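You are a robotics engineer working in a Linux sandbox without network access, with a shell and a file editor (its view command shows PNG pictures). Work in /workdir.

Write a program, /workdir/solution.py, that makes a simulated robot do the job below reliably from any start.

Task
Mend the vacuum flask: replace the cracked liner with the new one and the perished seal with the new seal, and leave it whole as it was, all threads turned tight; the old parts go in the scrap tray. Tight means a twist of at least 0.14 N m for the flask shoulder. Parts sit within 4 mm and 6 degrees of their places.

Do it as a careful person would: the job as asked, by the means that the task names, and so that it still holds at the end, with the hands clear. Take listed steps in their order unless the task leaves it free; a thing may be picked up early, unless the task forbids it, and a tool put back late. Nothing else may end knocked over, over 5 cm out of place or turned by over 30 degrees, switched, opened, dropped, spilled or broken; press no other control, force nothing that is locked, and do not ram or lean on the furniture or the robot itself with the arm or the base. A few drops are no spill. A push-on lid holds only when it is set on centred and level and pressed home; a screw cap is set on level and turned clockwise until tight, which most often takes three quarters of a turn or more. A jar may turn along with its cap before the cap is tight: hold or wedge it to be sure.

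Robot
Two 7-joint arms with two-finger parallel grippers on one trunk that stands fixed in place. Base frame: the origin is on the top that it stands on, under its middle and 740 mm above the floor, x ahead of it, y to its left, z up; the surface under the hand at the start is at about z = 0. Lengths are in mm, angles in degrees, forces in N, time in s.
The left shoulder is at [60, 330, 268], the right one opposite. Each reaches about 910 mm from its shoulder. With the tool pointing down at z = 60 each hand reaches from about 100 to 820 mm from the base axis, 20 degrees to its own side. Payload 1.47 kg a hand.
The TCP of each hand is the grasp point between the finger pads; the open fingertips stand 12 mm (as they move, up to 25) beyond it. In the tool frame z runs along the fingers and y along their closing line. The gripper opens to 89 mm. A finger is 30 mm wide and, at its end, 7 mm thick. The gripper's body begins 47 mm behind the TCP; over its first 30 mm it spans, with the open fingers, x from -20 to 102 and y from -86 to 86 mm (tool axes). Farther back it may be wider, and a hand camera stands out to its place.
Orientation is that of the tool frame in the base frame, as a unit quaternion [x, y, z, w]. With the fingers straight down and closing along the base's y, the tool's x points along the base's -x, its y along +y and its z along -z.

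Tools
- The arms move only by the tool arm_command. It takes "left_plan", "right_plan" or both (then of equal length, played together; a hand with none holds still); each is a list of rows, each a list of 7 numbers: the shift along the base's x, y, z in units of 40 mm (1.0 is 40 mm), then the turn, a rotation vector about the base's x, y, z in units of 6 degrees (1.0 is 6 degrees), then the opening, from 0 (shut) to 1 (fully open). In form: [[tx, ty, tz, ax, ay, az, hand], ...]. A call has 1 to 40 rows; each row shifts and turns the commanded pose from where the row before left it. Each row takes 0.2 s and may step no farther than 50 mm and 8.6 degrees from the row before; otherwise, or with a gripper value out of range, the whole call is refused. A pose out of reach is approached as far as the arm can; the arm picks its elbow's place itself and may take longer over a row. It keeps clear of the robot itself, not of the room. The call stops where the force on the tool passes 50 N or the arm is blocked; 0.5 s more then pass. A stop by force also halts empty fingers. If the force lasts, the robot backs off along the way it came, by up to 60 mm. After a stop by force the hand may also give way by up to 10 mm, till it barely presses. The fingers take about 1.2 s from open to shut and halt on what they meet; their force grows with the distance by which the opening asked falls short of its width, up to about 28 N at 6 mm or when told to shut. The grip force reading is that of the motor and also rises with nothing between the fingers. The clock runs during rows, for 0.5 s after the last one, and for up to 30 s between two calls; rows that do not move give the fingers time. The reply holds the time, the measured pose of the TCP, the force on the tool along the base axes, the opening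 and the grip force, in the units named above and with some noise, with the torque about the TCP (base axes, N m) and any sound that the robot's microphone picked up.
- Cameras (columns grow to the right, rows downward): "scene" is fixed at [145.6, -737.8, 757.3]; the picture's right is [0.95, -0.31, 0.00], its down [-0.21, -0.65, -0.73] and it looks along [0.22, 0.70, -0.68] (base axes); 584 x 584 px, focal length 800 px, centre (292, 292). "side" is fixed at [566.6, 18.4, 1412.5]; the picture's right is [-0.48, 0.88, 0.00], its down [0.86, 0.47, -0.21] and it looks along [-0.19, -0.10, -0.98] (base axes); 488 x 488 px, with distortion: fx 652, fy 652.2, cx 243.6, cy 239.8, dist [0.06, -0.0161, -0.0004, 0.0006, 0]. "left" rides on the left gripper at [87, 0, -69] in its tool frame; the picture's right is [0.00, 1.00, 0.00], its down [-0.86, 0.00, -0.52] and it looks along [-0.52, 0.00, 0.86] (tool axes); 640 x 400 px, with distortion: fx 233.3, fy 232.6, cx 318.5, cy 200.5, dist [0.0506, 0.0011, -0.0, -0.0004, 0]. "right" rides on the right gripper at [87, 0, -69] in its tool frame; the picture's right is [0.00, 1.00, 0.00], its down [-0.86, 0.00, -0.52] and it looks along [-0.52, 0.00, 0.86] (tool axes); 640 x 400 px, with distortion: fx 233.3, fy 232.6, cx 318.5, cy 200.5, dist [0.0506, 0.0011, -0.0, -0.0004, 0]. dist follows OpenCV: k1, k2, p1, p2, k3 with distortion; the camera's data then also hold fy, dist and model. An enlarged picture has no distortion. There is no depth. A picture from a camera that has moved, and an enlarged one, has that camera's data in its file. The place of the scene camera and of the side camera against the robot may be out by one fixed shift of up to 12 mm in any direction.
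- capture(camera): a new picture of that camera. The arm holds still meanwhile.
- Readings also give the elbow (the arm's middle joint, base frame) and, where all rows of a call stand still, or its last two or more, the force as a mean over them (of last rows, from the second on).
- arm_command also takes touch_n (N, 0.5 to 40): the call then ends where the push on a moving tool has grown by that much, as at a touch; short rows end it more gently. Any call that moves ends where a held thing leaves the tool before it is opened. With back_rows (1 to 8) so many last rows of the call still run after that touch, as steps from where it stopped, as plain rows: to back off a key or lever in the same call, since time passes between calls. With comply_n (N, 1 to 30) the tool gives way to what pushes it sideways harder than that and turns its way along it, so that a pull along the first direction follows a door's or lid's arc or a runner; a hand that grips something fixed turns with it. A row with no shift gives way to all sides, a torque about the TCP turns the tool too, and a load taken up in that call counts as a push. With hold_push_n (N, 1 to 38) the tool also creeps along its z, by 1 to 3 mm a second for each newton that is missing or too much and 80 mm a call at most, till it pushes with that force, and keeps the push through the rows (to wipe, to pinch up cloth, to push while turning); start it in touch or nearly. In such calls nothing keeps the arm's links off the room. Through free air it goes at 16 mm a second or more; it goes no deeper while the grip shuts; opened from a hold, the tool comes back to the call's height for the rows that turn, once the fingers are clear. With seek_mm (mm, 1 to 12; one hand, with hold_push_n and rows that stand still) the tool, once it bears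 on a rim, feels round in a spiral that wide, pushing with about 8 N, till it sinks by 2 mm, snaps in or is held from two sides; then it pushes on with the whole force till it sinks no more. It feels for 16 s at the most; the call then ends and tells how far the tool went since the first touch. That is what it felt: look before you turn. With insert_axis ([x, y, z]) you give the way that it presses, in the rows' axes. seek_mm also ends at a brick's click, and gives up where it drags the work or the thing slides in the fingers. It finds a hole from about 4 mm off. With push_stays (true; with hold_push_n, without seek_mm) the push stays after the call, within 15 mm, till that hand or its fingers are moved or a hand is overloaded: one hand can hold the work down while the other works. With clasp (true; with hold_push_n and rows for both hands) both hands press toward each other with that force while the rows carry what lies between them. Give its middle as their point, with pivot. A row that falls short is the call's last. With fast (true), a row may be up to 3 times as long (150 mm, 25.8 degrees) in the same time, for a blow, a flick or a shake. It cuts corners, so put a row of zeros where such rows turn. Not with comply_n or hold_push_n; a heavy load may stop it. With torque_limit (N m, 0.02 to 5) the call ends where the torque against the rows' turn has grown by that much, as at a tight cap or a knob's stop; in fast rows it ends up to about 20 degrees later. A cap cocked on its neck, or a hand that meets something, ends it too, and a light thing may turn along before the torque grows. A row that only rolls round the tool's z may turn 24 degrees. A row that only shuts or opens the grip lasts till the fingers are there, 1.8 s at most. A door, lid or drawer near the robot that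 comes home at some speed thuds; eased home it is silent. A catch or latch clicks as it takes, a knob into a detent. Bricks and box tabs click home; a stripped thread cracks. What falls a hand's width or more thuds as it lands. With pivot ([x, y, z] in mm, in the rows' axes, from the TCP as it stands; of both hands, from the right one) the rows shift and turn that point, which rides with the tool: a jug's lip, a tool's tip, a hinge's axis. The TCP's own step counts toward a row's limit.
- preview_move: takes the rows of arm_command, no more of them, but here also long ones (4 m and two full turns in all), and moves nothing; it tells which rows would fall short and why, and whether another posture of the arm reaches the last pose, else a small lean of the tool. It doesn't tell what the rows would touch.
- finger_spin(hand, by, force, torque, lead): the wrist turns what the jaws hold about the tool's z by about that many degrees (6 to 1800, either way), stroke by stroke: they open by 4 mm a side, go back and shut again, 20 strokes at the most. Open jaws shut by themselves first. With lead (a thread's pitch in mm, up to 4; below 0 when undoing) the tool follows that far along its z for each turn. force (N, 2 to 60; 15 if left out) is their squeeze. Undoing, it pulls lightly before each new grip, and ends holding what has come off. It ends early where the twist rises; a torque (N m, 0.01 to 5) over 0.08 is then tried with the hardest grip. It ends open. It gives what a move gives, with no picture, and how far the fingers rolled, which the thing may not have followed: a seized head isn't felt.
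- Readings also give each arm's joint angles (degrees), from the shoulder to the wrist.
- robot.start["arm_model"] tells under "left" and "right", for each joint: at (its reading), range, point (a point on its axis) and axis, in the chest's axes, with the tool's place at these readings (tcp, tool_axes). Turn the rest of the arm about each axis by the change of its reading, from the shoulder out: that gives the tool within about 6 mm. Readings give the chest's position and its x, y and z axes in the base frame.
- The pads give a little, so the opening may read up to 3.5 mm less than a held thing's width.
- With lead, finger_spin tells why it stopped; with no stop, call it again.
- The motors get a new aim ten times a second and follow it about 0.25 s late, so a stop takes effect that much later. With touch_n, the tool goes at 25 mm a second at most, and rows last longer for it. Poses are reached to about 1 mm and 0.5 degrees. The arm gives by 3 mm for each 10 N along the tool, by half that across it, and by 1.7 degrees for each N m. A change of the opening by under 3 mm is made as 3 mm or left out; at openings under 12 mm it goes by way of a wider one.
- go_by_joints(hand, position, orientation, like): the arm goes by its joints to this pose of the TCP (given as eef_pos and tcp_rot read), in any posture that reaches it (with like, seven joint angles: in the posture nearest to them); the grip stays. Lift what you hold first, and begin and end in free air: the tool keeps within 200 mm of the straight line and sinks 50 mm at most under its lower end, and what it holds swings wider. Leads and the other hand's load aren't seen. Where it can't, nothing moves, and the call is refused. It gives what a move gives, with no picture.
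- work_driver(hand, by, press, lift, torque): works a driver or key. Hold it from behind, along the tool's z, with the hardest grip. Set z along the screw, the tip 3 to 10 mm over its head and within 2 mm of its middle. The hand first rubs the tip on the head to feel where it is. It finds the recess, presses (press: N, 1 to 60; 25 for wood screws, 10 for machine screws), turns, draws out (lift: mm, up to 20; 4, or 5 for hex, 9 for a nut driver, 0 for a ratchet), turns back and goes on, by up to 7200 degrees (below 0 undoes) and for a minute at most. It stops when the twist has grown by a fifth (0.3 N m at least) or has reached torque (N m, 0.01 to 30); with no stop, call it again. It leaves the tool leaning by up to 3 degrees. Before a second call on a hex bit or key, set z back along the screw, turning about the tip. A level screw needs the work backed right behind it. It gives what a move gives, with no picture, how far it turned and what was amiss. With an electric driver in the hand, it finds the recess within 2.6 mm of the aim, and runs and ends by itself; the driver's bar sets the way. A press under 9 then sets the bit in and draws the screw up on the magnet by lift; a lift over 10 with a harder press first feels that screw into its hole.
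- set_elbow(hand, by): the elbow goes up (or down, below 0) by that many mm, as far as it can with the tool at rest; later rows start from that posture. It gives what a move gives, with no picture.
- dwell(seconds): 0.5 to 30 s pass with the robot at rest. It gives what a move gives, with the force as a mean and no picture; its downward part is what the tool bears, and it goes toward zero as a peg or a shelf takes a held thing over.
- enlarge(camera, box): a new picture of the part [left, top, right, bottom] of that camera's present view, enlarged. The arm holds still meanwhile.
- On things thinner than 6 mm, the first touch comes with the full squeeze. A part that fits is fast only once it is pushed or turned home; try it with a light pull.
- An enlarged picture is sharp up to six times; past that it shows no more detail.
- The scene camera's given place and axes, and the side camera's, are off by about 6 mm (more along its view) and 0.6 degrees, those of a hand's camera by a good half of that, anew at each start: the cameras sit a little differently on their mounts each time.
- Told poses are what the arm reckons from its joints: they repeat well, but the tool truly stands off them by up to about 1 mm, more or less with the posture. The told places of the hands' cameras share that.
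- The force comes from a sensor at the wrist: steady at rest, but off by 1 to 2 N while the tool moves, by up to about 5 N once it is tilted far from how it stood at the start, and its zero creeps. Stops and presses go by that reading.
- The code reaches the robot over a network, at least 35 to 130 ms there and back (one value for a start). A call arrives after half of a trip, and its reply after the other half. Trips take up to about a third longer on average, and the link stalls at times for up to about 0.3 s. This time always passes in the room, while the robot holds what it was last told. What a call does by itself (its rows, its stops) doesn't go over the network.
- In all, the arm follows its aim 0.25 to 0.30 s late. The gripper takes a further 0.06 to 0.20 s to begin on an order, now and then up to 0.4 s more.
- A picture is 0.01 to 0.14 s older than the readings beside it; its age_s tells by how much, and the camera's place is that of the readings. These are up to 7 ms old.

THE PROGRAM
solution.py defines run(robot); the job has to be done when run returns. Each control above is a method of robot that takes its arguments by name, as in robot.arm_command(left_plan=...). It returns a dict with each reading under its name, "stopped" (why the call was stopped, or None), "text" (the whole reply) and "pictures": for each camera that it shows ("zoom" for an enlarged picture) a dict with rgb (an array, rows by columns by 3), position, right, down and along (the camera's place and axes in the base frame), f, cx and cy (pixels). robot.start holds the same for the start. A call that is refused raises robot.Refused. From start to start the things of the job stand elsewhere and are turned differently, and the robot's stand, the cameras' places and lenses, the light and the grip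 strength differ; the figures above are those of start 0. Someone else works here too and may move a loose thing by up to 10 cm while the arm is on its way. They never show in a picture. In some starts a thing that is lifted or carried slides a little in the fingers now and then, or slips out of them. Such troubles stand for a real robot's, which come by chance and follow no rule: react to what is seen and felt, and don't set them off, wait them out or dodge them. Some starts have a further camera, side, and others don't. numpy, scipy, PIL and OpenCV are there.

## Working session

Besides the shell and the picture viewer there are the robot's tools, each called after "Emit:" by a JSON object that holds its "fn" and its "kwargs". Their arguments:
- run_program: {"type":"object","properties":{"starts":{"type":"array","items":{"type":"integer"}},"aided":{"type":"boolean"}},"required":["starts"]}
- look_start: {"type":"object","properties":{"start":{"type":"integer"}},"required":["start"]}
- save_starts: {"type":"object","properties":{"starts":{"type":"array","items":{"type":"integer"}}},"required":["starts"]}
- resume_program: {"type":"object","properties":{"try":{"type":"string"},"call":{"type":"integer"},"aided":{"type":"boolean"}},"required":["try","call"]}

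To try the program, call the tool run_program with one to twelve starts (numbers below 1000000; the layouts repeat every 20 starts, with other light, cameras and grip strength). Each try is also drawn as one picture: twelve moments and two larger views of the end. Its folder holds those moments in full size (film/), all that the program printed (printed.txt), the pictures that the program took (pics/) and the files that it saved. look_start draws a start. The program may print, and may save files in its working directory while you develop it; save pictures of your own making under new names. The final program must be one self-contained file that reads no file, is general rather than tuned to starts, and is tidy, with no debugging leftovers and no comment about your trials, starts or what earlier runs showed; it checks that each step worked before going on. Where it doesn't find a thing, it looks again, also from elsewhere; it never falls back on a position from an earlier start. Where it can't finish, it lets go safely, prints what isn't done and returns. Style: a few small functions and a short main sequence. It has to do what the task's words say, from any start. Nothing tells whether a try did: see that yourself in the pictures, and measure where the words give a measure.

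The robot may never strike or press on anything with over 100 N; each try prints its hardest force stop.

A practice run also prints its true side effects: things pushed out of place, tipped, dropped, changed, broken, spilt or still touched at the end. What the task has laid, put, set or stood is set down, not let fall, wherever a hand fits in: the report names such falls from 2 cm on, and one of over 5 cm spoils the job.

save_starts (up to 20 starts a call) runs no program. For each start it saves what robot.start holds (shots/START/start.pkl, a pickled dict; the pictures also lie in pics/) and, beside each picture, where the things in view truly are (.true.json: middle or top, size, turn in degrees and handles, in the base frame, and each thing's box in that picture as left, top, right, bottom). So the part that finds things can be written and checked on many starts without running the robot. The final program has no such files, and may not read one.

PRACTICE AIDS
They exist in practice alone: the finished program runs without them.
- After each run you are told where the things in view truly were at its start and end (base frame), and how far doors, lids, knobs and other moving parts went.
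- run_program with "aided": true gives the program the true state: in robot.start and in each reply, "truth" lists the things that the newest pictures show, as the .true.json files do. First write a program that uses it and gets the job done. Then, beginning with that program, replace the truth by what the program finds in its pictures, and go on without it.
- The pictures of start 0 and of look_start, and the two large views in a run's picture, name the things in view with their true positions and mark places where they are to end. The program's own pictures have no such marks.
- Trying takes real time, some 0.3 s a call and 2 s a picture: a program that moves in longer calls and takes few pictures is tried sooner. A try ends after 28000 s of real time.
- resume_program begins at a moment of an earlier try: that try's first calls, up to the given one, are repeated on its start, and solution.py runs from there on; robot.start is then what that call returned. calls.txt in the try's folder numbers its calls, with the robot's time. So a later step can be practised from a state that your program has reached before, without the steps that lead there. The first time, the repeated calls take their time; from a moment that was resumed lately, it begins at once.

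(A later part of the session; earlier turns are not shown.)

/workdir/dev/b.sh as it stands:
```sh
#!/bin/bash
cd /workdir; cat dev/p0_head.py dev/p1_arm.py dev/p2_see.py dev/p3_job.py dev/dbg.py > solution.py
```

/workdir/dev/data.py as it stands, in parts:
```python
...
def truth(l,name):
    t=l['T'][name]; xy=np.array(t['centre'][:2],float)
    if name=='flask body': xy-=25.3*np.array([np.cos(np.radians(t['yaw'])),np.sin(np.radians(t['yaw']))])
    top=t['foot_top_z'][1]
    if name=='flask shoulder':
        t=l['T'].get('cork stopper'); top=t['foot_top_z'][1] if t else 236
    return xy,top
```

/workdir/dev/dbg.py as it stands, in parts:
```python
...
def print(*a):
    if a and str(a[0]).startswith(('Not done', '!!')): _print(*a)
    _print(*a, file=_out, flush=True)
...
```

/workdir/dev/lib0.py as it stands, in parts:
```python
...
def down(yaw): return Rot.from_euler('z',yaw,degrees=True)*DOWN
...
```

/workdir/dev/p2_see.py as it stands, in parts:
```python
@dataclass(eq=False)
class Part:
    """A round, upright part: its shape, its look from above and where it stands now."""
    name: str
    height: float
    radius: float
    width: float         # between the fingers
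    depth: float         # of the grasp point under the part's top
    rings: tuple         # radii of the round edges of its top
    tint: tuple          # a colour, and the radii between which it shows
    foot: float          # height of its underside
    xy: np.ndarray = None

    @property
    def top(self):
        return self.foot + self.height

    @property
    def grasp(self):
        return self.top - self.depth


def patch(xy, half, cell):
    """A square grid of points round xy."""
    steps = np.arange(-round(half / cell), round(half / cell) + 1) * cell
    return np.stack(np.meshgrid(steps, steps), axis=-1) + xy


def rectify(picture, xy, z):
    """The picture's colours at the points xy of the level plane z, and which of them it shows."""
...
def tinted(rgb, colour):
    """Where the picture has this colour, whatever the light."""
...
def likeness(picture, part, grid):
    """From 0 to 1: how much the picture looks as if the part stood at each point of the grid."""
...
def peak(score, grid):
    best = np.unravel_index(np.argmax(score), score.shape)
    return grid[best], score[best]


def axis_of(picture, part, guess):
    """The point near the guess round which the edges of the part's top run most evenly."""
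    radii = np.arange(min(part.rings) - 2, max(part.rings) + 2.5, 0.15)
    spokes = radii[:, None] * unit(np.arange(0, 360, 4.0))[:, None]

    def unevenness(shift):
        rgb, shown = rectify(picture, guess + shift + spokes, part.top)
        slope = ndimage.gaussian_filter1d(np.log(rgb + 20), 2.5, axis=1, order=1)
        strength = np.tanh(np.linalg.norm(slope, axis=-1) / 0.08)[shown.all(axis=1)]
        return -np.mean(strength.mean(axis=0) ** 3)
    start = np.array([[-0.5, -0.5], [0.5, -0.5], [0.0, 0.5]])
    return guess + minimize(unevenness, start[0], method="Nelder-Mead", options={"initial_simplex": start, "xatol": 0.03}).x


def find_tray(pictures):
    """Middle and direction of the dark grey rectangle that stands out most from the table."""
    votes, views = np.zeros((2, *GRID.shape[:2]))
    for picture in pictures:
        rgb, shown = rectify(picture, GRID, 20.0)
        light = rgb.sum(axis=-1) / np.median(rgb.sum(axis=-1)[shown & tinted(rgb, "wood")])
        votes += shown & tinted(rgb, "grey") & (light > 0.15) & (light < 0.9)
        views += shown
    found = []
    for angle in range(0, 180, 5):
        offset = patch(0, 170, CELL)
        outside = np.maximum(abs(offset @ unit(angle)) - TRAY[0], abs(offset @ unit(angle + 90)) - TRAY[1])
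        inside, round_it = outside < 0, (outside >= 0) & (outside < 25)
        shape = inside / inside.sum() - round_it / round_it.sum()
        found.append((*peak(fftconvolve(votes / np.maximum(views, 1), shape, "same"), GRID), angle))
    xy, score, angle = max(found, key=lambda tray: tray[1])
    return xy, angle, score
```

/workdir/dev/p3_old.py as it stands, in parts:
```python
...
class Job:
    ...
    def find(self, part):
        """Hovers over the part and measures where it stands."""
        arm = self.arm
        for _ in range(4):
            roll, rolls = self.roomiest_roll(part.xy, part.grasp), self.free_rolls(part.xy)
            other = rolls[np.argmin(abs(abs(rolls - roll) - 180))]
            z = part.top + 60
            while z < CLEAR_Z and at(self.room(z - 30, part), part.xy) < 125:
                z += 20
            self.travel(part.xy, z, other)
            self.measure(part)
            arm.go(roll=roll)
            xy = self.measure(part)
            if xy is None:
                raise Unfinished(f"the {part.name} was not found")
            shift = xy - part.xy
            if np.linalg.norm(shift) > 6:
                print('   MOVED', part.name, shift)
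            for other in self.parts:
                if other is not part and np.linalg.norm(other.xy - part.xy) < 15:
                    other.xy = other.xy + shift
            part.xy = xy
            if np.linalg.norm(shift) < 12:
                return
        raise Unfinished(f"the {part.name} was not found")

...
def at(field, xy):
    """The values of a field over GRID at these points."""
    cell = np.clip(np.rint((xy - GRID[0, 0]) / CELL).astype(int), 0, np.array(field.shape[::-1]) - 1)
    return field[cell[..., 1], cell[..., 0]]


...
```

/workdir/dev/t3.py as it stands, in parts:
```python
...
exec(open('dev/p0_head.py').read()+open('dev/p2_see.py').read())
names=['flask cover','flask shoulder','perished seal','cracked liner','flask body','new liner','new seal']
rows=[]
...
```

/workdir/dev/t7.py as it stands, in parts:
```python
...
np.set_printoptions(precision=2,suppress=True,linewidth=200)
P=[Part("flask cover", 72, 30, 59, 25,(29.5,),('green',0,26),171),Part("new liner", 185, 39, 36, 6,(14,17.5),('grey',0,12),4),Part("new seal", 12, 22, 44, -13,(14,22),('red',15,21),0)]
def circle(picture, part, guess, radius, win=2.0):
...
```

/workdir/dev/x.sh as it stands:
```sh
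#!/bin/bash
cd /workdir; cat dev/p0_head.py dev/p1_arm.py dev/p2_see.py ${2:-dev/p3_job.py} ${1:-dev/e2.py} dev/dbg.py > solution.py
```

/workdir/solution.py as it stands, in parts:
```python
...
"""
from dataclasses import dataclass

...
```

```bash
cd /workdir; for s in 0 2 3 4 5 6 7 8 9 10; do echo == $s; grep -h "SEAL" runs/030_start$s/printed.txt | head -6; done; grep -n -A22 "STEP scrap_seal" runs/030_start3/printed.txt | cut -c1-220 | tail -8;  grep -B6 -A10 -m1 "SEAL ask" runs/030_start2/printed.txt | cut -c1-250
```

```text
== 0
   SEAL ask 41.7 w 41.2 g 0.3 F -0.41000000000000003
   SEAL up w 42.0 g 0.0 F -0.24000000000000002
   SEAL ask 41.400000000000006 w 40.8 g 2.2 F -1.4
   SEAL ask 41.800000000000004 w 41.6 g 0.5 F -0.38
   SEAL up w 41.6 g 0.4 F -0.33
== 2
   SEAL ask 41.7 w 42.8 g 2.5 F -0.03
   SEAL up w 42.3 g 0.8 F -0.2
== 3
   SEAL ask 41.7 w 42.4 g 1.5 F -0.15000000000000002
   SEAL up w 41.6 g 0.0 F -0.13
== 4
   SEAL ask 41.7 w 43.6 g 4.8 F -0.17
   SEAL up w 42.0 g 0.5 F -0.30000000000000004
== 5
   SEAL ask 41.7 w 42.3 g 1.1 F -0.4
   SEAL up w 42.3 g 0.5 F -0.48000000000000004
== 6
   SEAL ask 41.7 w 51.6 g 0.0 F -0.05000000000000002
   SEAL up w 42.0 g 0.4 F -0.08000000000000002
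== 7
   SEAL ask 41.7 w 42.3 g 0.4 F -0.19999999999999998
   SEAL up w 42.3 g 0.3 F -0.03
== 8
   SEAL ask 41.7 w 42.8 g 2.4 F -0.26999999999999996
   SEAL up w 41.2 g 0.7 F 0.07999999999999999
   SEAL ask 41.400000000000006 w 41.5 g 0.4 F -0.6199999999999999
   SEAL up w 41.5 g 0.1 F -0.14
== 9
   SEAL ask 41.7 w 42.4 g 0.8 F -0.20999999999999996
   SEAL up w 42.0 g 0.4 F -0.15999999999999998
== 10
155-   SEAL ask 41.7 w 42.4 g 1.5 F -0.15000000000000002
156-  99  145.3 r 9  p=[326.2, -126.8, 222.4] h=37 F=[0.3, 0.0, 0.07] M=[0.0, 0.06, -0.01] w=41.6 g=0.0 j=[48, -27, -10, 143, -5, 63, 5]
157-   SEAL up w 41.6 g 0.0 F -0.13
158- 100  147.6 r 3  p=[326.2, -126.8, 222.2] h=37 F=[0.34, -0.01, 0.05] M=[0.0, 0.06, -0.01] w=31.6 g=1.7 j=[48, -27, -10, 143, -5, 63, 5]
159- 101 r capture peek
160-      T perished seal [326.0, -127.0, 201.0] yaw -68.0 tilt 0 [195.0, 207.0]
161- 102 r capture held:perished seal
162- 103 r enlarge held:perished seal
  93 r enlarge look:perished seal
  94  137.0 r 2  p=[197.9, 73.4, 229.8] h=72 F=[0.0, -0.1, 0.0] M=[0.01, 0.01, 0.01] w=63.6 g=0.1 j=[25, -12, 44, 126, 9, 63, -8]
  95 r capture peek
  96  139.7 r 10 {'touch_n': 3.0} p=[198.0, 73.7, 188.8] h=72 F=[-0.3, -0.2, 0.0] M=[0.02, -0.03, 0.01] w=63.6 g=0.1 j=[24, -8, 45, 130, 7, 56, -6]
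  97  141.3 r 3  p=[198.0, 73.7, 188.7] h=72 F=[-0.32, -0.18, 0.02] M=[0.02, -0.05, 0.01] w=43.5 g=3.4 j=[24, -8, 45, 130, 7, 56, -6]
  98  143.1 r 6  p=[197.4, 73.8, 192.9] h=72 F=[-0.09, -0.24, -0.03] M=[0.03, -0.11, 0.0] w=42.8 g=2.5 j=[24, -9, 45, 130, 7, 56, -6]
   SEAL ask 41.7 w 42.8 g 2.5 F -0.03
  99  144.2 r 9  p=[198.2, 74.3, 208.0] h=71 F=[-0.4, -0.1, -0.2] M=[-0.01, -0.06, 0.01] w=42.3 g=0.8 j=[25, -10, 45, 128, 8, 59, -7] STOP stopped in row 4 (right hand): the held thing left the tool; the commanded pose is now the measured one
   SEAL up w 42.3 g 0.8 F -0.2
 100  146.3 r 3  p=[198.2, 74.6, 208.5] h=71 F=[-0.06, -0.32, 0.52] M=[0.0, -0.03, 0.0] w=36.0 g=18.1 j=[25, -10, 45, 128, 8, 59, -7]
 101 r capture peek
      T perished seal [197.0, 74.0, 201.0] yaw -107.0 tilt 0 [195.0, 207.0]
 102 r capture held:perished seal
 103 r enlarge held:perished seal
   HOLD perished seal off=[-1.  -1.  10.5] tilt=0 w=36.0 g=18.1 F=0.52
 104  147.8 r 3  p=[198.0, 73.6, 235.0] h=71 F=[-0.4, -0.4, -1.6] M=[0.05, -0.07, 0.0] w=36.0 g=18.2 j=[25, -12, 44, 125, 9, 64, -8]
 105  150.6 r 11  p=[328.5, 234.7, 234.8] h=155 F=[-0.4, -1.2, -1.2] M=[-0.18, 0.05, -0.01] w=36.0 g=18.7 j=[36, 39, 44, 71, -27, 81, -76]
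```

```bash
cd /workdir; cat > dev/p0_head.py <<'E'
"""Mend the vacuum flask: new liner, new seal, old parts into the scrap tray.

Every part is round and stands upright. Wide pictures from a hand's camera find it, and two looks
straight down on it measure its axis. Lengths are in mm, angles in degrees, forces in N, twists in N m.
"""
from dataclasses import dataclass

import cv2
import numpy as np
from scipy import ndimage
from scipy.optimize import brute
from scipy.signal import fftconvolve
from scipy.spatial.transform import Rotation

OPEN = 88.8             # the gripper's full opening
TIP = 24.5              # how far nearly shut fingers reach beyond the TCP
MAX_ROLL = 130.0        # how far the hand may turn from facing away from its shoulder
CLEAR_Z = 300.0         # empty fingers pass over everything on the table at this height
HAND_OUTLINE = np.array([(102, 20), (102, -20), (70, 0), (0, 86), (0, -86), (25, 60), (25, -60),
                         (-25, 60), (-25, -60), (-55, 0)])
TRAY = (115.0, 75.0)    # half its length and half its width
PITCH = 3.0             # of the shoulder's thread
TIGHT = 0.24            # the twist to which the shoulder is screwed
TRIES = 6               # for each step
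CELL = 5.0
GRID = np.stack(np.meshgrid(np.arange(-100, 800, CELL), np.arange(-750, 650, CELL)), axis=-1)


class Setback(Exception):
    """Something did not go as it should; the step has to begin again."""


def wrap(angle):
    return (angle + 180.0) % 360.0 - 180.0


def unit(angle):
    angle = np.radians(angle)
    return np.stack([np.cos(angle), np.sin(angle)], axis=-1)


def frame(heading):
    """The directions ahead and to the left, as rows."""
    return unit([heading, heading + 90.0])


def distance(a, b):
    return np.linalg.norm(np.subtract(a, b), axis=-1)


def fingers_down(heading):
    """Tool orientation with the fingers down and the camera sticking out toward heading."""
    return Rotation.from_euler("xz", [180.0, heading], degrees=True)


E
python3 - <<'E'
p='/workdir/dev/p2_see.py'; s=open(p).read()
a=s.index('def axis_of'); b=s.index('def find_tray')
s=s[:a]+'''def axis_of(picture, part, guess):
    """The point near the guess round which the rings of the part's top come out sharpest."""
    radii = np.arange(min(part.rings) - 2.5, max(part.rings) + 2.5, 0.15)
    spokes = radii[:, None] * unit(np.arange(0, 360, 4.0))[:, None]
    spokes = spokes[rectify(picture, guess + 1.08 * spokes, part.top)[1].all(axis=1)]

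    def blur(shift):
        r, g, b = np.log(rectify(picture, guess + shift + spokes, part.top)[0] + 20).mean(axis=0).T
        slopes = ndimage.gaussian_filter1d([3 * (r - g), 3 * (b - g), g], 1.5, order=1, mode="nearest")
        return -np.sum(slopes**2)
    return guess + brute(blur, [(-2, 2)] * 2, Ns=9)


'''+'''def find_tray(pictures):
    """Middle and direction of the dark grey rectangle that stands out most from the table."""
    votes, views = np.zeros((2, *GRID.shape[:2]))
    for picture in pictures:
        rgb, shown = rectify(picture, GRID, 20.0)
        light = rgb.sum(axis=-1) / np.median(rgb.sum(axis=-1)[shown & tinted(rgb, "wood")])
        votes += shown & tinted(rgb, "grey") & (light > 0.15) & (light < 0.9)
        views += shown
    found = []
    for angle in range(0, 180, 5):
        outside = np.max(abs(patch(0, 170, CELL) @ frame(angle).T) - TRAY, axis=-1)
        inside, round_it = outside < 0, (outside >= 0) & (outside < 25)
        shape = inside / inside.sum() - round_it / round_it.sum()
        found.append((*peak(fftconvolve(votes / np.maximum(views, 1), shape, "same"), GRID), angle))
    xy, score, angle = max(found, key=lambda tray: tray[1])
    if score < 0.5:
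        raise Setback("the scrap tray was not found")
    return xy, angle


def bare_table(pictures):
    """The cells of GRID in which any of the pictures shows the table's wood."""
    plans = [rectify(picture, GRID, 0.0) for picture in pictures]
    return np.any([shown & tinted(rgb, "wood") for rgb, shown in plans], axis=0)


class Camera:
    """A hand's camera. It learns how far it is off its told place from seeing one point at two headings."""

    def __init__(self, robot, side, pos, rot):
        self.robot, self.side = robot, side
        told = robot.start["pictures"][side]
        self.ahead, _, self.above = rot.inv().apply(told["position"] - pos) * [1, -1, -1]
        plumb = rot.apply([0, 0, 1])
        row = told["cy"] + told["f"] * (plumb @ told["down"]) / (plumb @ told["along"])
        self.plumb_box = [int(told["cx"] - 96), max(int(row - 60), 0), int(told["cx"] + 96), int(row + 60)]
        self.error = np.zeros(4)    # ahead and left at 200 mm under the camera, and their growth per 100 mm
        self.terms, self.gaps = np.diag([0.03, 0.03, 0.4, 0.4]), np.zeros(4)

    @staticmethod
    def sway(picture, z):
        """The matrix that turns the camera's error into the shift of what it sees at height z."""
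        turn = frame(np.degrees(np.arctan2(-picture["along"][1], -picture["along"][0]))).T
        return np.hstack([turn, turn * (picture["position"][2] - z - 200) / 100])

    def wide(self):
        picture = self.robot.capture(camera=self.side)["pictures"][self.side]
        shift = self.sway(picture, picture["position"][2] - 200) @ self.error
        return {**picture, "position": picture["position"] - np.r_[shift, 0]}

    def sight(self, part):
        """The part's axis as seen straight under the camera, with that look's sway; None if it isn't there."""
        picture = self.robot.enlarge(camera=self.side, box=self.plumb_box)["pictures"]["zoom"]
        grid = patch(part.xy, max(part.rings) + 25, 0.6)
        xy, score = peak(likeness(picture, part, grid), grid)
        return (axis_of(picture, part, xy), self.sway(picture, part.top)) if score > 0.25 else None

    def place(self, sighting):
        return sighting[0] - sighting[1] @ self.error

    def learn(self, first, second):
        """Takes in two sightings of one thing, unless it has moved between them."""
        untaught = len(self.gaps) == 4
        if distance(self.place(first), self.place(second)) < (25 if untaught else 4):
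            self.terms = np.vstack([self.terms, first[1] - second[1]])
            self.gaps = np.r_[self.gaps, first[0] - second[0]]
            self.error = np.linalg.lstsq(self.terms, self.gaps, rcond=None)[0]


'''
open(p,'w').write(s)
E
cat > dev/p1_arm.py <<'E'
class Arm:
    """One arm with its fingers down. Roll is the hand's heading against its line from the shoulder."""

    def __init__(self, robot, side):
        self.robot, self.side = robot, side
        self.base = np.array(robot.start["arm_model"][side]["point"][0][:2])
        self.opening = OPEN
        self.read(robot.start)
        self.resync()
        self.camera = Camera(robot, side, self.pos, self.rot)

    def read(self, reply):
        def get(name):
            return reply[f"{self.side}_{name}"]
        self.pos = np.array(get("eef_pos"), float)
        self.rot = Rotation.from_quat(get("tcp_rot"))
        self.push = reply.get(f"{self.side}_mean force", get("force"))[2]
        self.twist = get("moment")[2]
        self.width, self.squeeze = get("width"), get("grip_force")

    def bearing(self, xy):
        return np.degrees(np.arctan2(xy[1] - self.base[1], xy[0] - self.base[0]))

    def resync(self):
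        """Takes the measured pose for the commanded one, as the robot does after a stop."""
        x, y, _ = self.rot.apply([1, 0, 0])
        heading = np.degrees(np.arctan2(y, x))
        self.aim, self.roll = self.pos.copy(), wrap(heading - self.bearing(self.pos))
        self.righting = (fingers_down(heading) * self.rot.inv()).as_rotvec(degrees=True)

    def reaches(self, xy, z):
        """Whether the hand gets there with its fingers down, neither cramped nor stretched nor at the other arm."""
        nearest, farthest = (76.0 + np.sqrt(max(span**2 - (z - 21.0) ** 2, 75.0**2)) for span in (150.0, 630.0))
        return nearest <= distance(xy, self.base) <= farthest and distance(xy, self.base * [1, -1]) > 200

    def row(self, shift=(0, 0, 0), turn=(0, 0, 0)):
        return [*np.divide(shift, 40.0), *np.divide(turn, 6.0), min(self.opening / OPEN, 1.0)]

    def play(self, rows, **options):
        """Runs the rows; returns why they were stopped, or None."""
        for first in range(0, len(rows), 40):
            reply = self.robot.arm_command(**{f"{self.side}_plan": rows[first:first + 40]}, **options)
            self.read(reply)
            if reply["stopped"]:
                return reply["stopped"]
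        return None

    def grip(self, opening):
        """Opens or shuts the fingers and waits till they are at rest."""
        self.opening = opening
        for _ in range(4):
            before = self.width
            self.play([self.row()] * 3)
            if abs(self.width - before) < 1.0 or self.squeeze > 15 or abs(self.width - opening) < 1.0:
                return

    def tilt(self, turn):
        count = int(np.linalg.norm(turn) / 6) + 1
        return [self.row(turn=turn / count)] * count if turn.any() else []

    def go(self, xy=None, z=None, roll=None, step=40.0):
        """A straight move through free air; the heading stays unless a roll is given."""
        goal = np.r_[self.aim[:2] if xy is None else xy, self.aim[2] if z is None else z]
        swept = self.bearing(goal) - self.bearing(self.aim)
        roll = self.roll - swept if roll is None else roll
        shift, turn = goal - self.aim, roll + swept - self.roll
        count = int(max(np.linalg.norm(shift) / step, abs(turn) / (8.4 if shift.any() else 23.0))) + 1
        rows = self.tilt(self.righting) + [self.row(shift / count, (0, 0, turn / count))] * count
        stopped = self.play(rows + [self.row()])
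        if not stopped and distance(self.pos, goal) > 2.0:
            stopped = self.play([self.row()] * 4)
        self.aim, self.roll, self.righting = goal, roll, np.zeros(3)
        if stopped or distance(self.pos, goal) > 5.0:
            self.resync()
            raise Setback(f"the {self.side} hand was held up on its way ({stopped})")

    def lower(self, z, touch=3.0, step=5.0):
        """Goes straight down to z; returns True if it touched something on the way."""
        count = int(abs(z - self.aim[2]) / step) + 1
        rows = [self.row((0, 0, (z - self.aim[2]) / count))] * count
        stopped = self.play(rows + [self.row()], touch_n=touch)
        self.aim[2] = self.pos[2] if stopped else z
        return bool(stopped)

    def lift(self, by, step=10.0):
        count = int(abs(by) / step) + 1
        self.aim[2] += by
        if self.play([self.row((0, 0, by / count))] * count + [self.row()] * 3):
            self.resync()

    def turn_pressing(self, by, push, step=20.0, **options):
        """Turns (counter-clockwise from above) while pressing down; returns why it stopped."""
        count = int(abs(by) / step) + 1
        rows = [self.row()] * 4 + [self.row(turn=(0, 0, by / count))] * count
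        stopped = self.play(rows, hold_push_n=push, **options)
        self.roll += by
        if stopped:
            self.resync()
        return stopped

    def ease(self):
        """Stops pressing down."""
        self.play([self.row()] * 8, hold_push_n=1)
        self.aim[2] = self.pos[2]

    def swing(self, position, rot, joints):
        """Goes by the joints (given as for the right arm) to a pose in free air."""
        mirror = -1.0 if self.side == "left" else 1.0
        self.read(self.robot.go_by_joints(
            hand=self.side, position=[float(v) for v in position], orientation=list(rot.as_quat()),
            like=list(np.multiply(joints, [mirror, 1, mirror, 1, mirror, 1, mirror]))))
        self.aim, self.roll, self.righting = np.array(position, float), 0.0, np.zeros(3)

    def face(self, xy, z=420.0):
        """Brings the hand high up toward xy, with the elbow straight above the line from the shoulder."""
        bearing, out = self.bearing(xy), np.clip(distance(xy, self.base) - 90.0, 280.0, 450.0)
        upper, fore, span = 297.7, 351.2, np.hypot(out - 76.0, z - 21.0)
        lean = np.arctan2(out - 76.0, z - 21.0) - np.arccos((upper**2 + span**2 - fore**2) / (2 * upper * span))
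        bend = np.arccos((span**2 - upper**2 - fore**2) / (2 * upper * fore))
        lean, bend = np.degrees(lean) - 10.2, np.degrees(bend) + 22.9
        self.swing([*(self.base + out * unit(bearing)), z], fingers_down(bearing),
                   [bearing, lean, 0, bend, 0, 180 - lean - bend, 0])

    def park(self):
        """Stands the arm up over its own foot, out of the other arm's way."""
        rot = fingers_down(0.0) * Rotation.from_euler("y", 40.0, degrees=True)
        self.swing([*(self.base + [360.0, 0.0]), 740.0], rot, [0, -12, 0, 52, 0, 100, 0])


E
cat > dev/p3_job.py <<'E'
def at(field, xy):
    """The values of a field over GRID at these points."""
    cell = np.clip(np.rint((xy - GRID[0, 0]) / CELL).astype(int), 0, np.array(field.shape[::-1]) - 1)
    return field[cell[..., 1], cell[..., 0]]


class Bench:
    """What stands where, and how the working arm finds, takes and puts down a part."""

    def __init__(self, robot, parts):
        self.right, self.left = Arm(robot, "right"), Arm(robot, "left")
        self.arm, self.parts, self.held = self.right, parts, None
        self.tray, self.tray_angle = None, 0.0
        self.clutter = np.zeros(GRID.shape[:2], bool)

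    def standing(self):
        return [part for part in self.parts if part.xy is not None and part is not self.held]

    # Room for the hand

    def taken(self, z, margin=0.0):
        """The cells of GRID where the robot, a part or the tray stands higher than z."""
        discs = [((0, 0), 45), (self.arm.base, 75), (self.arm.base * [1, -1], 115)]
        discs += [(part.xy, part.radius) for part in self.standing() if part.top > z]
        taken = np.any([distance(GRID, xy) < radius + margin for xy, radius in discs], axis=0)
        if z < 35:
            taken |= np.max(abs((GRID - self.tray) @ frame(self.tray_angle).T) - TRAY, axis=-1) < margin
        return taken

    def room(self, z):
        """For each cell of GRID, the distance to the nearest thing that stands higher than z."""
        return ndimage.distance_transform_edt(~(self.taken(z) | self.clutter & (z < 260))) * CELL

    def stance(self, xy, z, offset=(0, 0), unlike=None):
        """A place and roll with room for the hand, such that its point at offset is over xy."""
        arm, room, options = self.arm, self.room(z + 40), []
        for heading in range(0, 360, 10):
            tcp = xy - offset @ frame(heading)
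            roll = wrap(heading - arm.bearing(tcp))
            if abs(roll) <= MAX_ROLL - 10 and arm.reaches(tcp, z):
                gap = at(room, tcp + HAND_OUTLINE @ frame(heading)).min()
                change = 0 if unlike is None else min(abs(wrap(heading - unlike)), 130)
                options.append((3 * min(gap, 30) + min(gap, 50) + 0.3 * change - 0.05 * abs(roll - arm.roll), tcp, roll))
        if not options:
            raise Setback(f"the {arm.side} arm does not reach {np.round(xy)}")
        return max(options, key=lambda option: option[0])[1:]

    def free_rolls(self, xy):
        """The ends of the widest range through which the hand can roll over xy."""
        rolls = np.arange(-MAX_ROLL, MAX_ROLL + 1, 5)
        gaps = at(self.room(CLEAR_Z), xy + 100 * unit(self.arm.bearing(xy) + rolls))
        runs, _ = ndimage.label(gaps > 40)
        return rolls[runs == np.argmax(np.bincount(runs)[1:]) + 1][[0, -1]]

    def parking_spot(self, near):
        """A bare spot, not far from near, with room all round for the hand."""
        outward = GRID - self.arm.base
        far = distance(GRID, self.arm.base) + 1e-6
        wrist = at(self.room(170), GRID - 110 * outward / far[..., None])
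        score = np.minimum(self.room(0), 115) + np.minimum(wrist, 60) - 0.1 * distance(GRID, near)
        score[(far < 280) | (far > 560) | (distance(GRID, self.arm.base * [1, -1]) < 300)] = -np.inf
        return peak(score, GRID)[0]

    # Moving

    def use_arm_for(self, *places):
        """Makes the arm that reaches these places (the first above all) the working one."""
        arm = max((self.right, self.left), key=lambda arm: [arm.reaches(xy, 330) for xy in places])
        self.arm.face(self.arm.aim[:2] if arm is not self.arm else places[0])
        if arm is not self.arm:
            self.arm.park()
            self.arm = arm
            arm.face(arm.base + [450, 0])

    def clear_height(self, xy):
        """The height at which fingers and load pass over all that stands between here and xy."""
        if self.held is None:
            return CLEAR_Z
        way = np.linspace(self.arm.aim[:2], xy, 30)
        tops = [part.top for part in self.standing()
                if distance(way, part.xy).min() < part.radius + self.held.radius + 25]
        return max(CLEAR_Z, max(tops, default=0) + self.held.hang + 15)

    def travel(self, xy, z, roll):
        """Straight up, across and straight down."""
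        arm, high = self.arm, self.clear_height(xy)
        if arm.aim[2] < high:
            arm.go(z=high, step=25)
        arm.go(xy, max(z, high), roll, step=40)
        if z < high:
            arm.go(z=z, step=30)

    # Finding

    def look_round(self, xy):
        """Two wide pictures of a place, from high up on opposite sides."""
        arm, pictures = self.arm, []
        bearing, out = arm.bearing(xy), np.clip(distance(xy, arm.base), 280, 500)
        for roll in (90, -90) if arm.roll > 0 else (-90, 90):
            tcp, roll = self.stance(arm.base + out * unit(bearing), 450, unlike=bearing - roll)
            self.travel(tcp + 60 * unit(bearing + roll), 450, roll)
            pictures.append(arm.camera.wide())
        return pictures

    def search(self, part, pictures):
        """Finds the part roughly, either at the height at which it last stood or on the table."""
        grid, found = patch([350, -50], 480, 2.0), []
        elsewhere = [other.xy for other in self.standing() if other not in self.stack(part)]
        free = np.all([distance(grid, xy) > 35 for xy in elsewhere], axis=0)
        for foot in {part.foot, part.foot if part.xy is None or part.foot < 5 else 0}:
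            scores = [ndimage.maximum_filter(likeness(picture, replace(part, foot=foot), grid), 5) for picture in pictures]
            found.append((*peak(ndimage.uniform_filter(np.sum(np.square(scores), axis=0), 3) * free, grid), foot))
        xy, score, foot = max(found, key=lambda place: place[1])
        if score < 0.2:
            raise Setback(f"the {part.name} was not found")
        if foot == part.foot:
            self.move(part, xy)
        part.xy, part.foot = xy, foot

    def stack(self, part):
        """The part and those that stand on or under it."""
        return [part] if part.xy is None else [other for other in self.standing() if distance(other.xy, part.xy) < 15]

    def move(self, part, xy):
        for other in self.stack(part):
            other.xy = xy

    def sight(self, part, unlike=None):
        """Looks straight down on the place where the part should be."""
        camera = self.arm.camera
        z = max(self.clear_height(part.xy), part.top + max(170, 7 * max(part.rings)) - camera.above)
        tcp, roll = self.stance(part.xy, z, [camera.ahead, 0] - camera.error[:2], unlike)
        self.travel(tcp, z, roll)
        return camera.sight(part)

    def locate(self, part):
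        """Measures the part's axis till two looks from different headings agree; searches if it has gone."""
        arm, last = self.arm, None
        for _ in range(7):
            sighting = self.sight(part, last and arm.bearing(arm.aim) + arm.roll)
            if sighting is None:
                self.search(part, self.look_round(part.xy))
            elif last is None:
                self.move(part, arm.camera.place(sighting))
            else:
                arm.camera.learn(last, sighting)
                first, second = arm.camera.place(last), arm.camera.place(sighting)
                settled = distance(first, second) < 1.5 and distance(second, part.xy) < 4
                self.move(part, (first + second) / 2 if settled else second)
                if settled:
                    return
            last = sighting
        raise Setback(f"the {part.name} could not be measured")

    def locate_tray(self, pictures):
        self.tray, angle = find_tray(pictures)
        self.tray_angle += wrap(2 * (angle - self.tray_angle)) / 2

    # Handling

    def straddle(self, part, z):
        """Brings the open fingers down to z on both sides of the part, if it is still there."""
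        arm = self.arm
        self.locate(part)
        arm.opening = part.width + 22
        xy, roll = self.stance(part.xy, z)
        self.travel(xy, part.top + 30, roll)
        grid = patch(part.xy, max(part.rings) + 25, 1.0)
        near = distance(grid, part.xy) < 12
        if peak(likeness(arm.camera.wide(), part, grid) * near, grid)[1] < 0.15:
            raise Setback(f"the {part.name} has been moved")
        if arm.lower(z):
            raise Setback(f"the fingers met something at the {part.name}")

    def holds(self, part):
        return abs(self.arm.width - part.squeezed) < 6 and self.arm.squeeze > 8

    def take(self, part):
        self.straddle(part, part.foot + part.hang)
        self.grasp(part)

    def grasp(self, part):
        self.arm.grip(0)
        self.held = part
        self.check_hold()
        self.arm.lift(15, step=5)
        self.check_hold()

    def check_hold(self):
        if not self.holds(self.held):
            name, self.held = self.held.name, None
            raise Setback(f"the {name} is not in the hand")

    def set_down(self, xy, foot, rim, roll=None, slack=10.0):
        """Lowers the held part at xy, slowly from the height rim on, till it rests with its underside at foot."""
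        arm, part = self.arm, self.held
        z = foot + part.hang
        self.travel(xy, rim + part.hang + 15, self.stance(xy, z)[1] if roll is None else roll)
        self.check_hold()
        touched = arm.lower(z + 8, 2.5) or arm.lower(z - 8, part.touch, step=2)
        if not touched or arm.pos[2] > z + slack:
            raise Setback(f"the {part.name} did not go into its place")
        self.check_hold()

    def let_go(self, foot):
        arm, part = self.arm, self.held
        part.xy, part.foot, self.held = arm.aim[:2].copy(), foot, None
        arm.grip(part.width + 16)
        arm.go(z=max(part.top + 45, arm.aim[2]), step=20)

    def confirm(self, part):
        """Looks whether the part stands where it was put."""
        sighting = self.sight(part)
        if sighting is None or distance(self.arm.camera.place(sighting), part.xy) > 12:
            raise Setback(f"the {part.name} is not where it was put")

    def set_aside(self):
        self.set_down(self.parking_spot(self.parts[0].xy), 0, 0)
        self.let_go(0)

    def free_hand(self):
        """Puts down what the hand still holds and takes it clear of everything."""
        arm = self.arm
        arm.play([arm.row()])
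        if self.held and self.holds(self.held):
            self.set_aside()
        self.held = None
        arm.grip(min(max(arm.opening, arm.width + 16), OPEN))
        arm.go(z=max(arm.aim[2], CLEAR_Z), step=25)

    def press(self, part):
        """Presses on the part's top with the fingertips, and checks that it is as low as it should be."""
        arm = self.arm
        arm.grip(28)
        arm.lower(part.top + TIP - 5, touch=5, step=2)
        over = arm.pos[2] - TIP - part.top
        print('   PRESS', part.name, round(over, 1), arm.push)
        arm.go(z=arm.aim[2] + 20)
        if abs(over) > 3.5:
            raise Setback(f"the {part.name} is not home")


class Job(Bench):
    """The steps of the mending. Each can begin again from wherever a setback has left its part."""

    def __init__(self, robot):
        self.body = Part("flask body", 135, 75, (42, 45), ("green", 42, 45), foot=0)
        self.cover = Part("flask cover", 72, 30, (30,), ("green", 0, 26), foot=171, width=59, squeezed=58, hang=47)
        self.shoulder = Part("flask shoulder", 113, 47, (19,), ("blue", 19, 23), foot=123, width=51, squeezed=51, hang=75)
        liner = dict(height=185, radius=39, rings=(14, 17.5), tint=("grey", 0, 12), width=36, squeezed=36, hang=179)
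        seal = dict(height=12, radius=22, rings=(14, 22), width=44, squeezed=21, hang=25, touch=1.5)
        self.old_liner, self.new_liner = Part("cracked liner", foot=10, **liner), Part("new liner", foot=4, **liner)
        self.old_seal = Part("perished seal", foot=186, tint=("brown", 15, 21), **seal)
        self.new_seal = Part("new seal", foot=0, tint=("red", 15, 21), **seal)
        self.flask = [self.body, self.old_liner, self.old_seal, self.shoulder, self.cover]
        super().__init__(robot, self.flask + [self.new_liner, self.new_seal])

    def find_the_parts(self):
        self.left.park()
        self.right.face(self.right.base + [400, 100])
        for part in self.parts:
            part.xy = None
        jitter = np.random.default_rng().uniform(-40, 40, 2) if self.tray is not None else 0
        pictures = self.look_round(np.add([350, -230], jitter)) + self.look_round(np.add([330, 70], jitter))
        self.locate_tray(pictures)
        for part in (self.cover, self.new_liner, self.new_seal):
            self.search(part, pictures)
        for part in self.flask:
            part.xy = self.cover.xy
        self.clutter = ndimage.binary_opening(~bare_table(pictures) & ~self.taken(0, 20), np.ones((9, 9)))

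    def take_the_cover_off(self):
        self.use_arm_for(self.cover.xy)
        self.take(self.cover)
        self.set_aside()
        self.confirm(self.cover)

    def regrip(self, z, roll):
        self.arm.grip(self.shoulder.width + 12)
        self.arm.go(z=z)
        self.arm.go(roll=roll)
        self.arm.grip(0)

    def unscrew_the_shoulder(self):
        """Pressing down keeps the body from turning along; the weight on a short lift tells when it is off."""
        shoulder, turned = self.shoulder, 0.0
        if shoulder.foot == 0:
            return
        self.use_arm_for(shoulder.xy)
        arm, z = self.arm, shoulder.foot + shoulder.hang
        self.straddle(shoulder, z)
        first, last = self.free_rolls(shoulder.xy)
        while turned < 1500:
            self.regrip(z + min(turned * PITCH / 360, 7), first)
            if not self.holds(shoulder):
                raise Setback("the flask shoulder is not in the hand")
            if turned == 0:
                arm.turn_pressing(16, 28, step=4)
            stopped = arm.turn_pressing(last - arm.roll, 16, step=16, torque_limit=0.08)
            turned += arm.roll - first
            arm.ease()
            if stopped or turned > 700:
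                arm.lift(8, step=4)
                print('   UNSCREW', turned, stopped, arm.push)
                if arm.push > -2.4:
                    self.held = shoulder
                    self.set_aside()
                    return self.confirm(shoulder)
                arm.lower(arm.aim[2] - 12, touch=4.5, step=3)
        raise Setback("the flask shoulder does not come off")

    def pull_off(self, seal):
        """A light pinch slides the seal up onto the liner's lip; only there can it be gripped."""
        arm, lip = self.arm, 195
        self.straddle(seal, lip + 8)
        arm.grip(41.6)
        for _ in range(4):
            if arm.aim[2] < lip + TIP + 1:
                arm.lift(lip + TIP + 2 - arm.aim[2], step=3)
                print('   PULL', arm.pos, arm.width, arm.squeeze, arm.push)
        self.grasp(seal)

    def scrap(self, part, along):
        self.use_arm_for(part.xy, self.tray + along * unit(self.tray_angle))
        if part is self.old_seal and part.foot > 100:
            self.pull_off(part)
        else:
            self.take(part)
        self.locate_tray(self.look_round(self.tray))
        self.set_down(self.tray + along * unit(self.tray_angle), 4, 35)
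        self.let_go(4)
        self.confirm(part)

    def scrap_the_seal(self):
        self.scrap(self.old_seal, 45)

    def scrap_the_liner(self):
        self.scrap(self.old_liner, -45)

    def fit_the_liner(self):
        self.use_arm_for(self.new_liner.xy, self.body.xy)
        self.take(self.new_liner)
        self.locate(self.body)
        self.set_down(self.body.xy, 10, self.body.top)
        self.let_go(10)
        self.confirm(self.new_liner)

    def fetch(self, seal):
        """With the fingers leaning in, brings a seal that lies too near the arm's foot out to a better place."""
        arm = self.arm
        bearing = arm.bearing(seal.xy)
        lean = np.clip(np.arcsin((235 - distance(seal.xy, arm.base)) / 247), 0.0, 0.5)
        xy, z = seal.xy + 19 * np.sin(lean) * unit(bearing), 25.5 * np.cos(lean) + 15 * np.sin(lean)
        spot, arm.opening = self.parking_spot(self.body.xy), 75
        self.travel(arm.base + 240 * unit(bearing), CLEAR_Z, 0)
        arm.play(arm.tilt(np.r_[np.degrees(lean) * unit(bearing + 90), 0]))
        try:
            arm.go(xy)
            arm.go(z=z + 30, step=25)
            arm.lower(z)
            self.grasp(seal)
            self.travel(spot, z + 15, 0)
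            arm.lower(z - 2, seal.touch, step=2)
            self.let_go(0)
        finally:
            arm.go(arm.base + max(distance(arm.aim[:2], arm.base), 160) * unit(arm.bearing(arm.aim)), CLEAR_Z, step=25)
            arm.go(arm.base + 280 * unit(arm.bearing(arm.aim)))
            arm.resync()

    def fit_the_seal(self):
        seal, liner = self.new_seal, self.new_liner
        self.use_arm_for(seal.xy, liner.xy) if distance(seal.xy, self.right.base) > 230 else self.use_arm_for(self.right.base + [300, 100])
        if seal.foot > 100:
            self.pull_off(seal)
            self.set_aside()
        if distance(seal.xy, self.arm.base) < 230:
            self.search(seal, self.look_round(seal.xy))
            self.fetch(seal)
        self.take(seal)
        self.locate(liner)
        self.set_down(liner.xy, liner.top, liner.top)
        self.arm.grip(41.5)
        self.let_go(liner.top - 9)
        self.press(seal)

    def screw_the_shoulder_on(self):
        shoulder, turned = self.shoulder, 0.0
        self.unscrew_the_shoulder()
        self.use_arm_for(shoulder.xy, self.body.xy)
        arm = self.arm
        self.take(shoulder)
        self.locate(self.new_seal)
        last, first = self.free_rolls(self.body.xy)
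        self.set_down(self.body.xy, 129, self.new_seal.top, first, slack=30)
        shoulder.xy, shoulder.foot, self.held = self.body.xy, 123, None
        while True:
            stopped = arm.turn_pressing(last - first, 16, step=12, torque_limit=0.08)
            turned += first - arm.roll
            print('   SCREW', turned, arm.pos, arm.twist, stopped)
            if stopped or turned > 1400:
                break
            arm.ease()
            self.regrip(arm.aim[2], first)
        if arm.roll - last < 40:
            arm.ease()
            self.regrip(arm.aim[2], first)
        for _ in range(20):
            arm.turn_pressing(-2, 28, step=1.5)
            arm.play([arm.row()] * 3)
            twist = arm.twist
            print('   TIGHT', arm.roll, arm.twist, arm.push)
            if twist > TIGHT:
                break
        arm.ease()
        self.held = shoulder
        self.let_go(123)
        if twist < 0.15:
            raise Setback("the flask shoulder is not tight")
        self.press(shoulder)

    def put_the_cover_on(self):
        self.use_arm_for(self.cover.xy, self.shoulder.xy)
        self.take(self.cover)
        self.locate(self.shoulder)
        self.set_down(self.shoulder.xy, 171, self.shoulder.top)
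        self.let_go(171)
        self.press(self.cover)
        self.confirm(self.cover)


def attempt(job, step, troubles):
    """Tries a step, each time from a free hand, till it works; returns the last setback if it never does."""
    setback = None
    for _ in range(TRIES):
        try:
            if setback:
                job.free_hand()
            return step()
        except troubles as trouble:
            setback = trouble
            print('!! setback', step.__name__, trouble)
    return setback


def run(robot):
    job, troubles = Job(robot), (Setback, robot.Refused)
    steps = [job.find_the_parts, job.take_the_cover_off, job.unscrew_the_shoulder, job.scrap_the_seal,
             job.scrap_the_liner, job.fit_the_liner, job.fit_the_seal, job.screw_the_shoulder_on, job.put_the_cover_on]
    for number, step in enumerate(steps):
        print('STEP', step.__name__)
        setback = attempt(job, step, troubles)
        if setback:
            left = ", ".join(step.__name__.replace("_", " ") for step in steps[number:])
            print(f"Not done: {left}. Reason: {setback}.")
            break
    attempt(job, job.free_hand, troubles)
E
python3 - <<'E'
p='/workdir/dev/p2_see.py'; s=open(p).read()
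a=s.index('@dataclass'); b=s.index('def patch')
s='''@dataclass(eq=False)
class Part:
    """A round, upright part: its shape, its look from above, how it is gripped and where it stands now."""
    name: str
    height: float
    radius: float
    rings: tuple            # radii of the round edges of its top
    tint: tuple             # a colour, and the radii between which it shows
    foot: float             # height of its underside
    width: float = 0.0      # where the fingers take it
    squeezed: float = 0.0   # that width in a shut grip
    hang: float = 0.0       # of its underside below the TCP
    touch: float = 2.5      # the push by which it is felt to rest
    xy: np.ndarray = None

    @property
    def top(self):
        return self.foot + self.height


'''+s[b:]
open(p,'w').write(s)
p='/workdir/dev/p0_head.py'; s=open(p).read()
s=s.replace("import dataclass","import dataclass, replace"); open(p,'w').write(s)
E
sed -i 's#dev/p1_arm.py dev/p2_see.py#dev/p2_see.py dev/p1_arm.py#' dev/b.sh dev/x.sh; cat dev/b.sh
```

```text
#!/bin/bash
cd /workdir; cat dev/p0_head.py dev/p2_see.py dev/p1_arm.py dev/p3_job.py dev/dbg.py > solution.py
```

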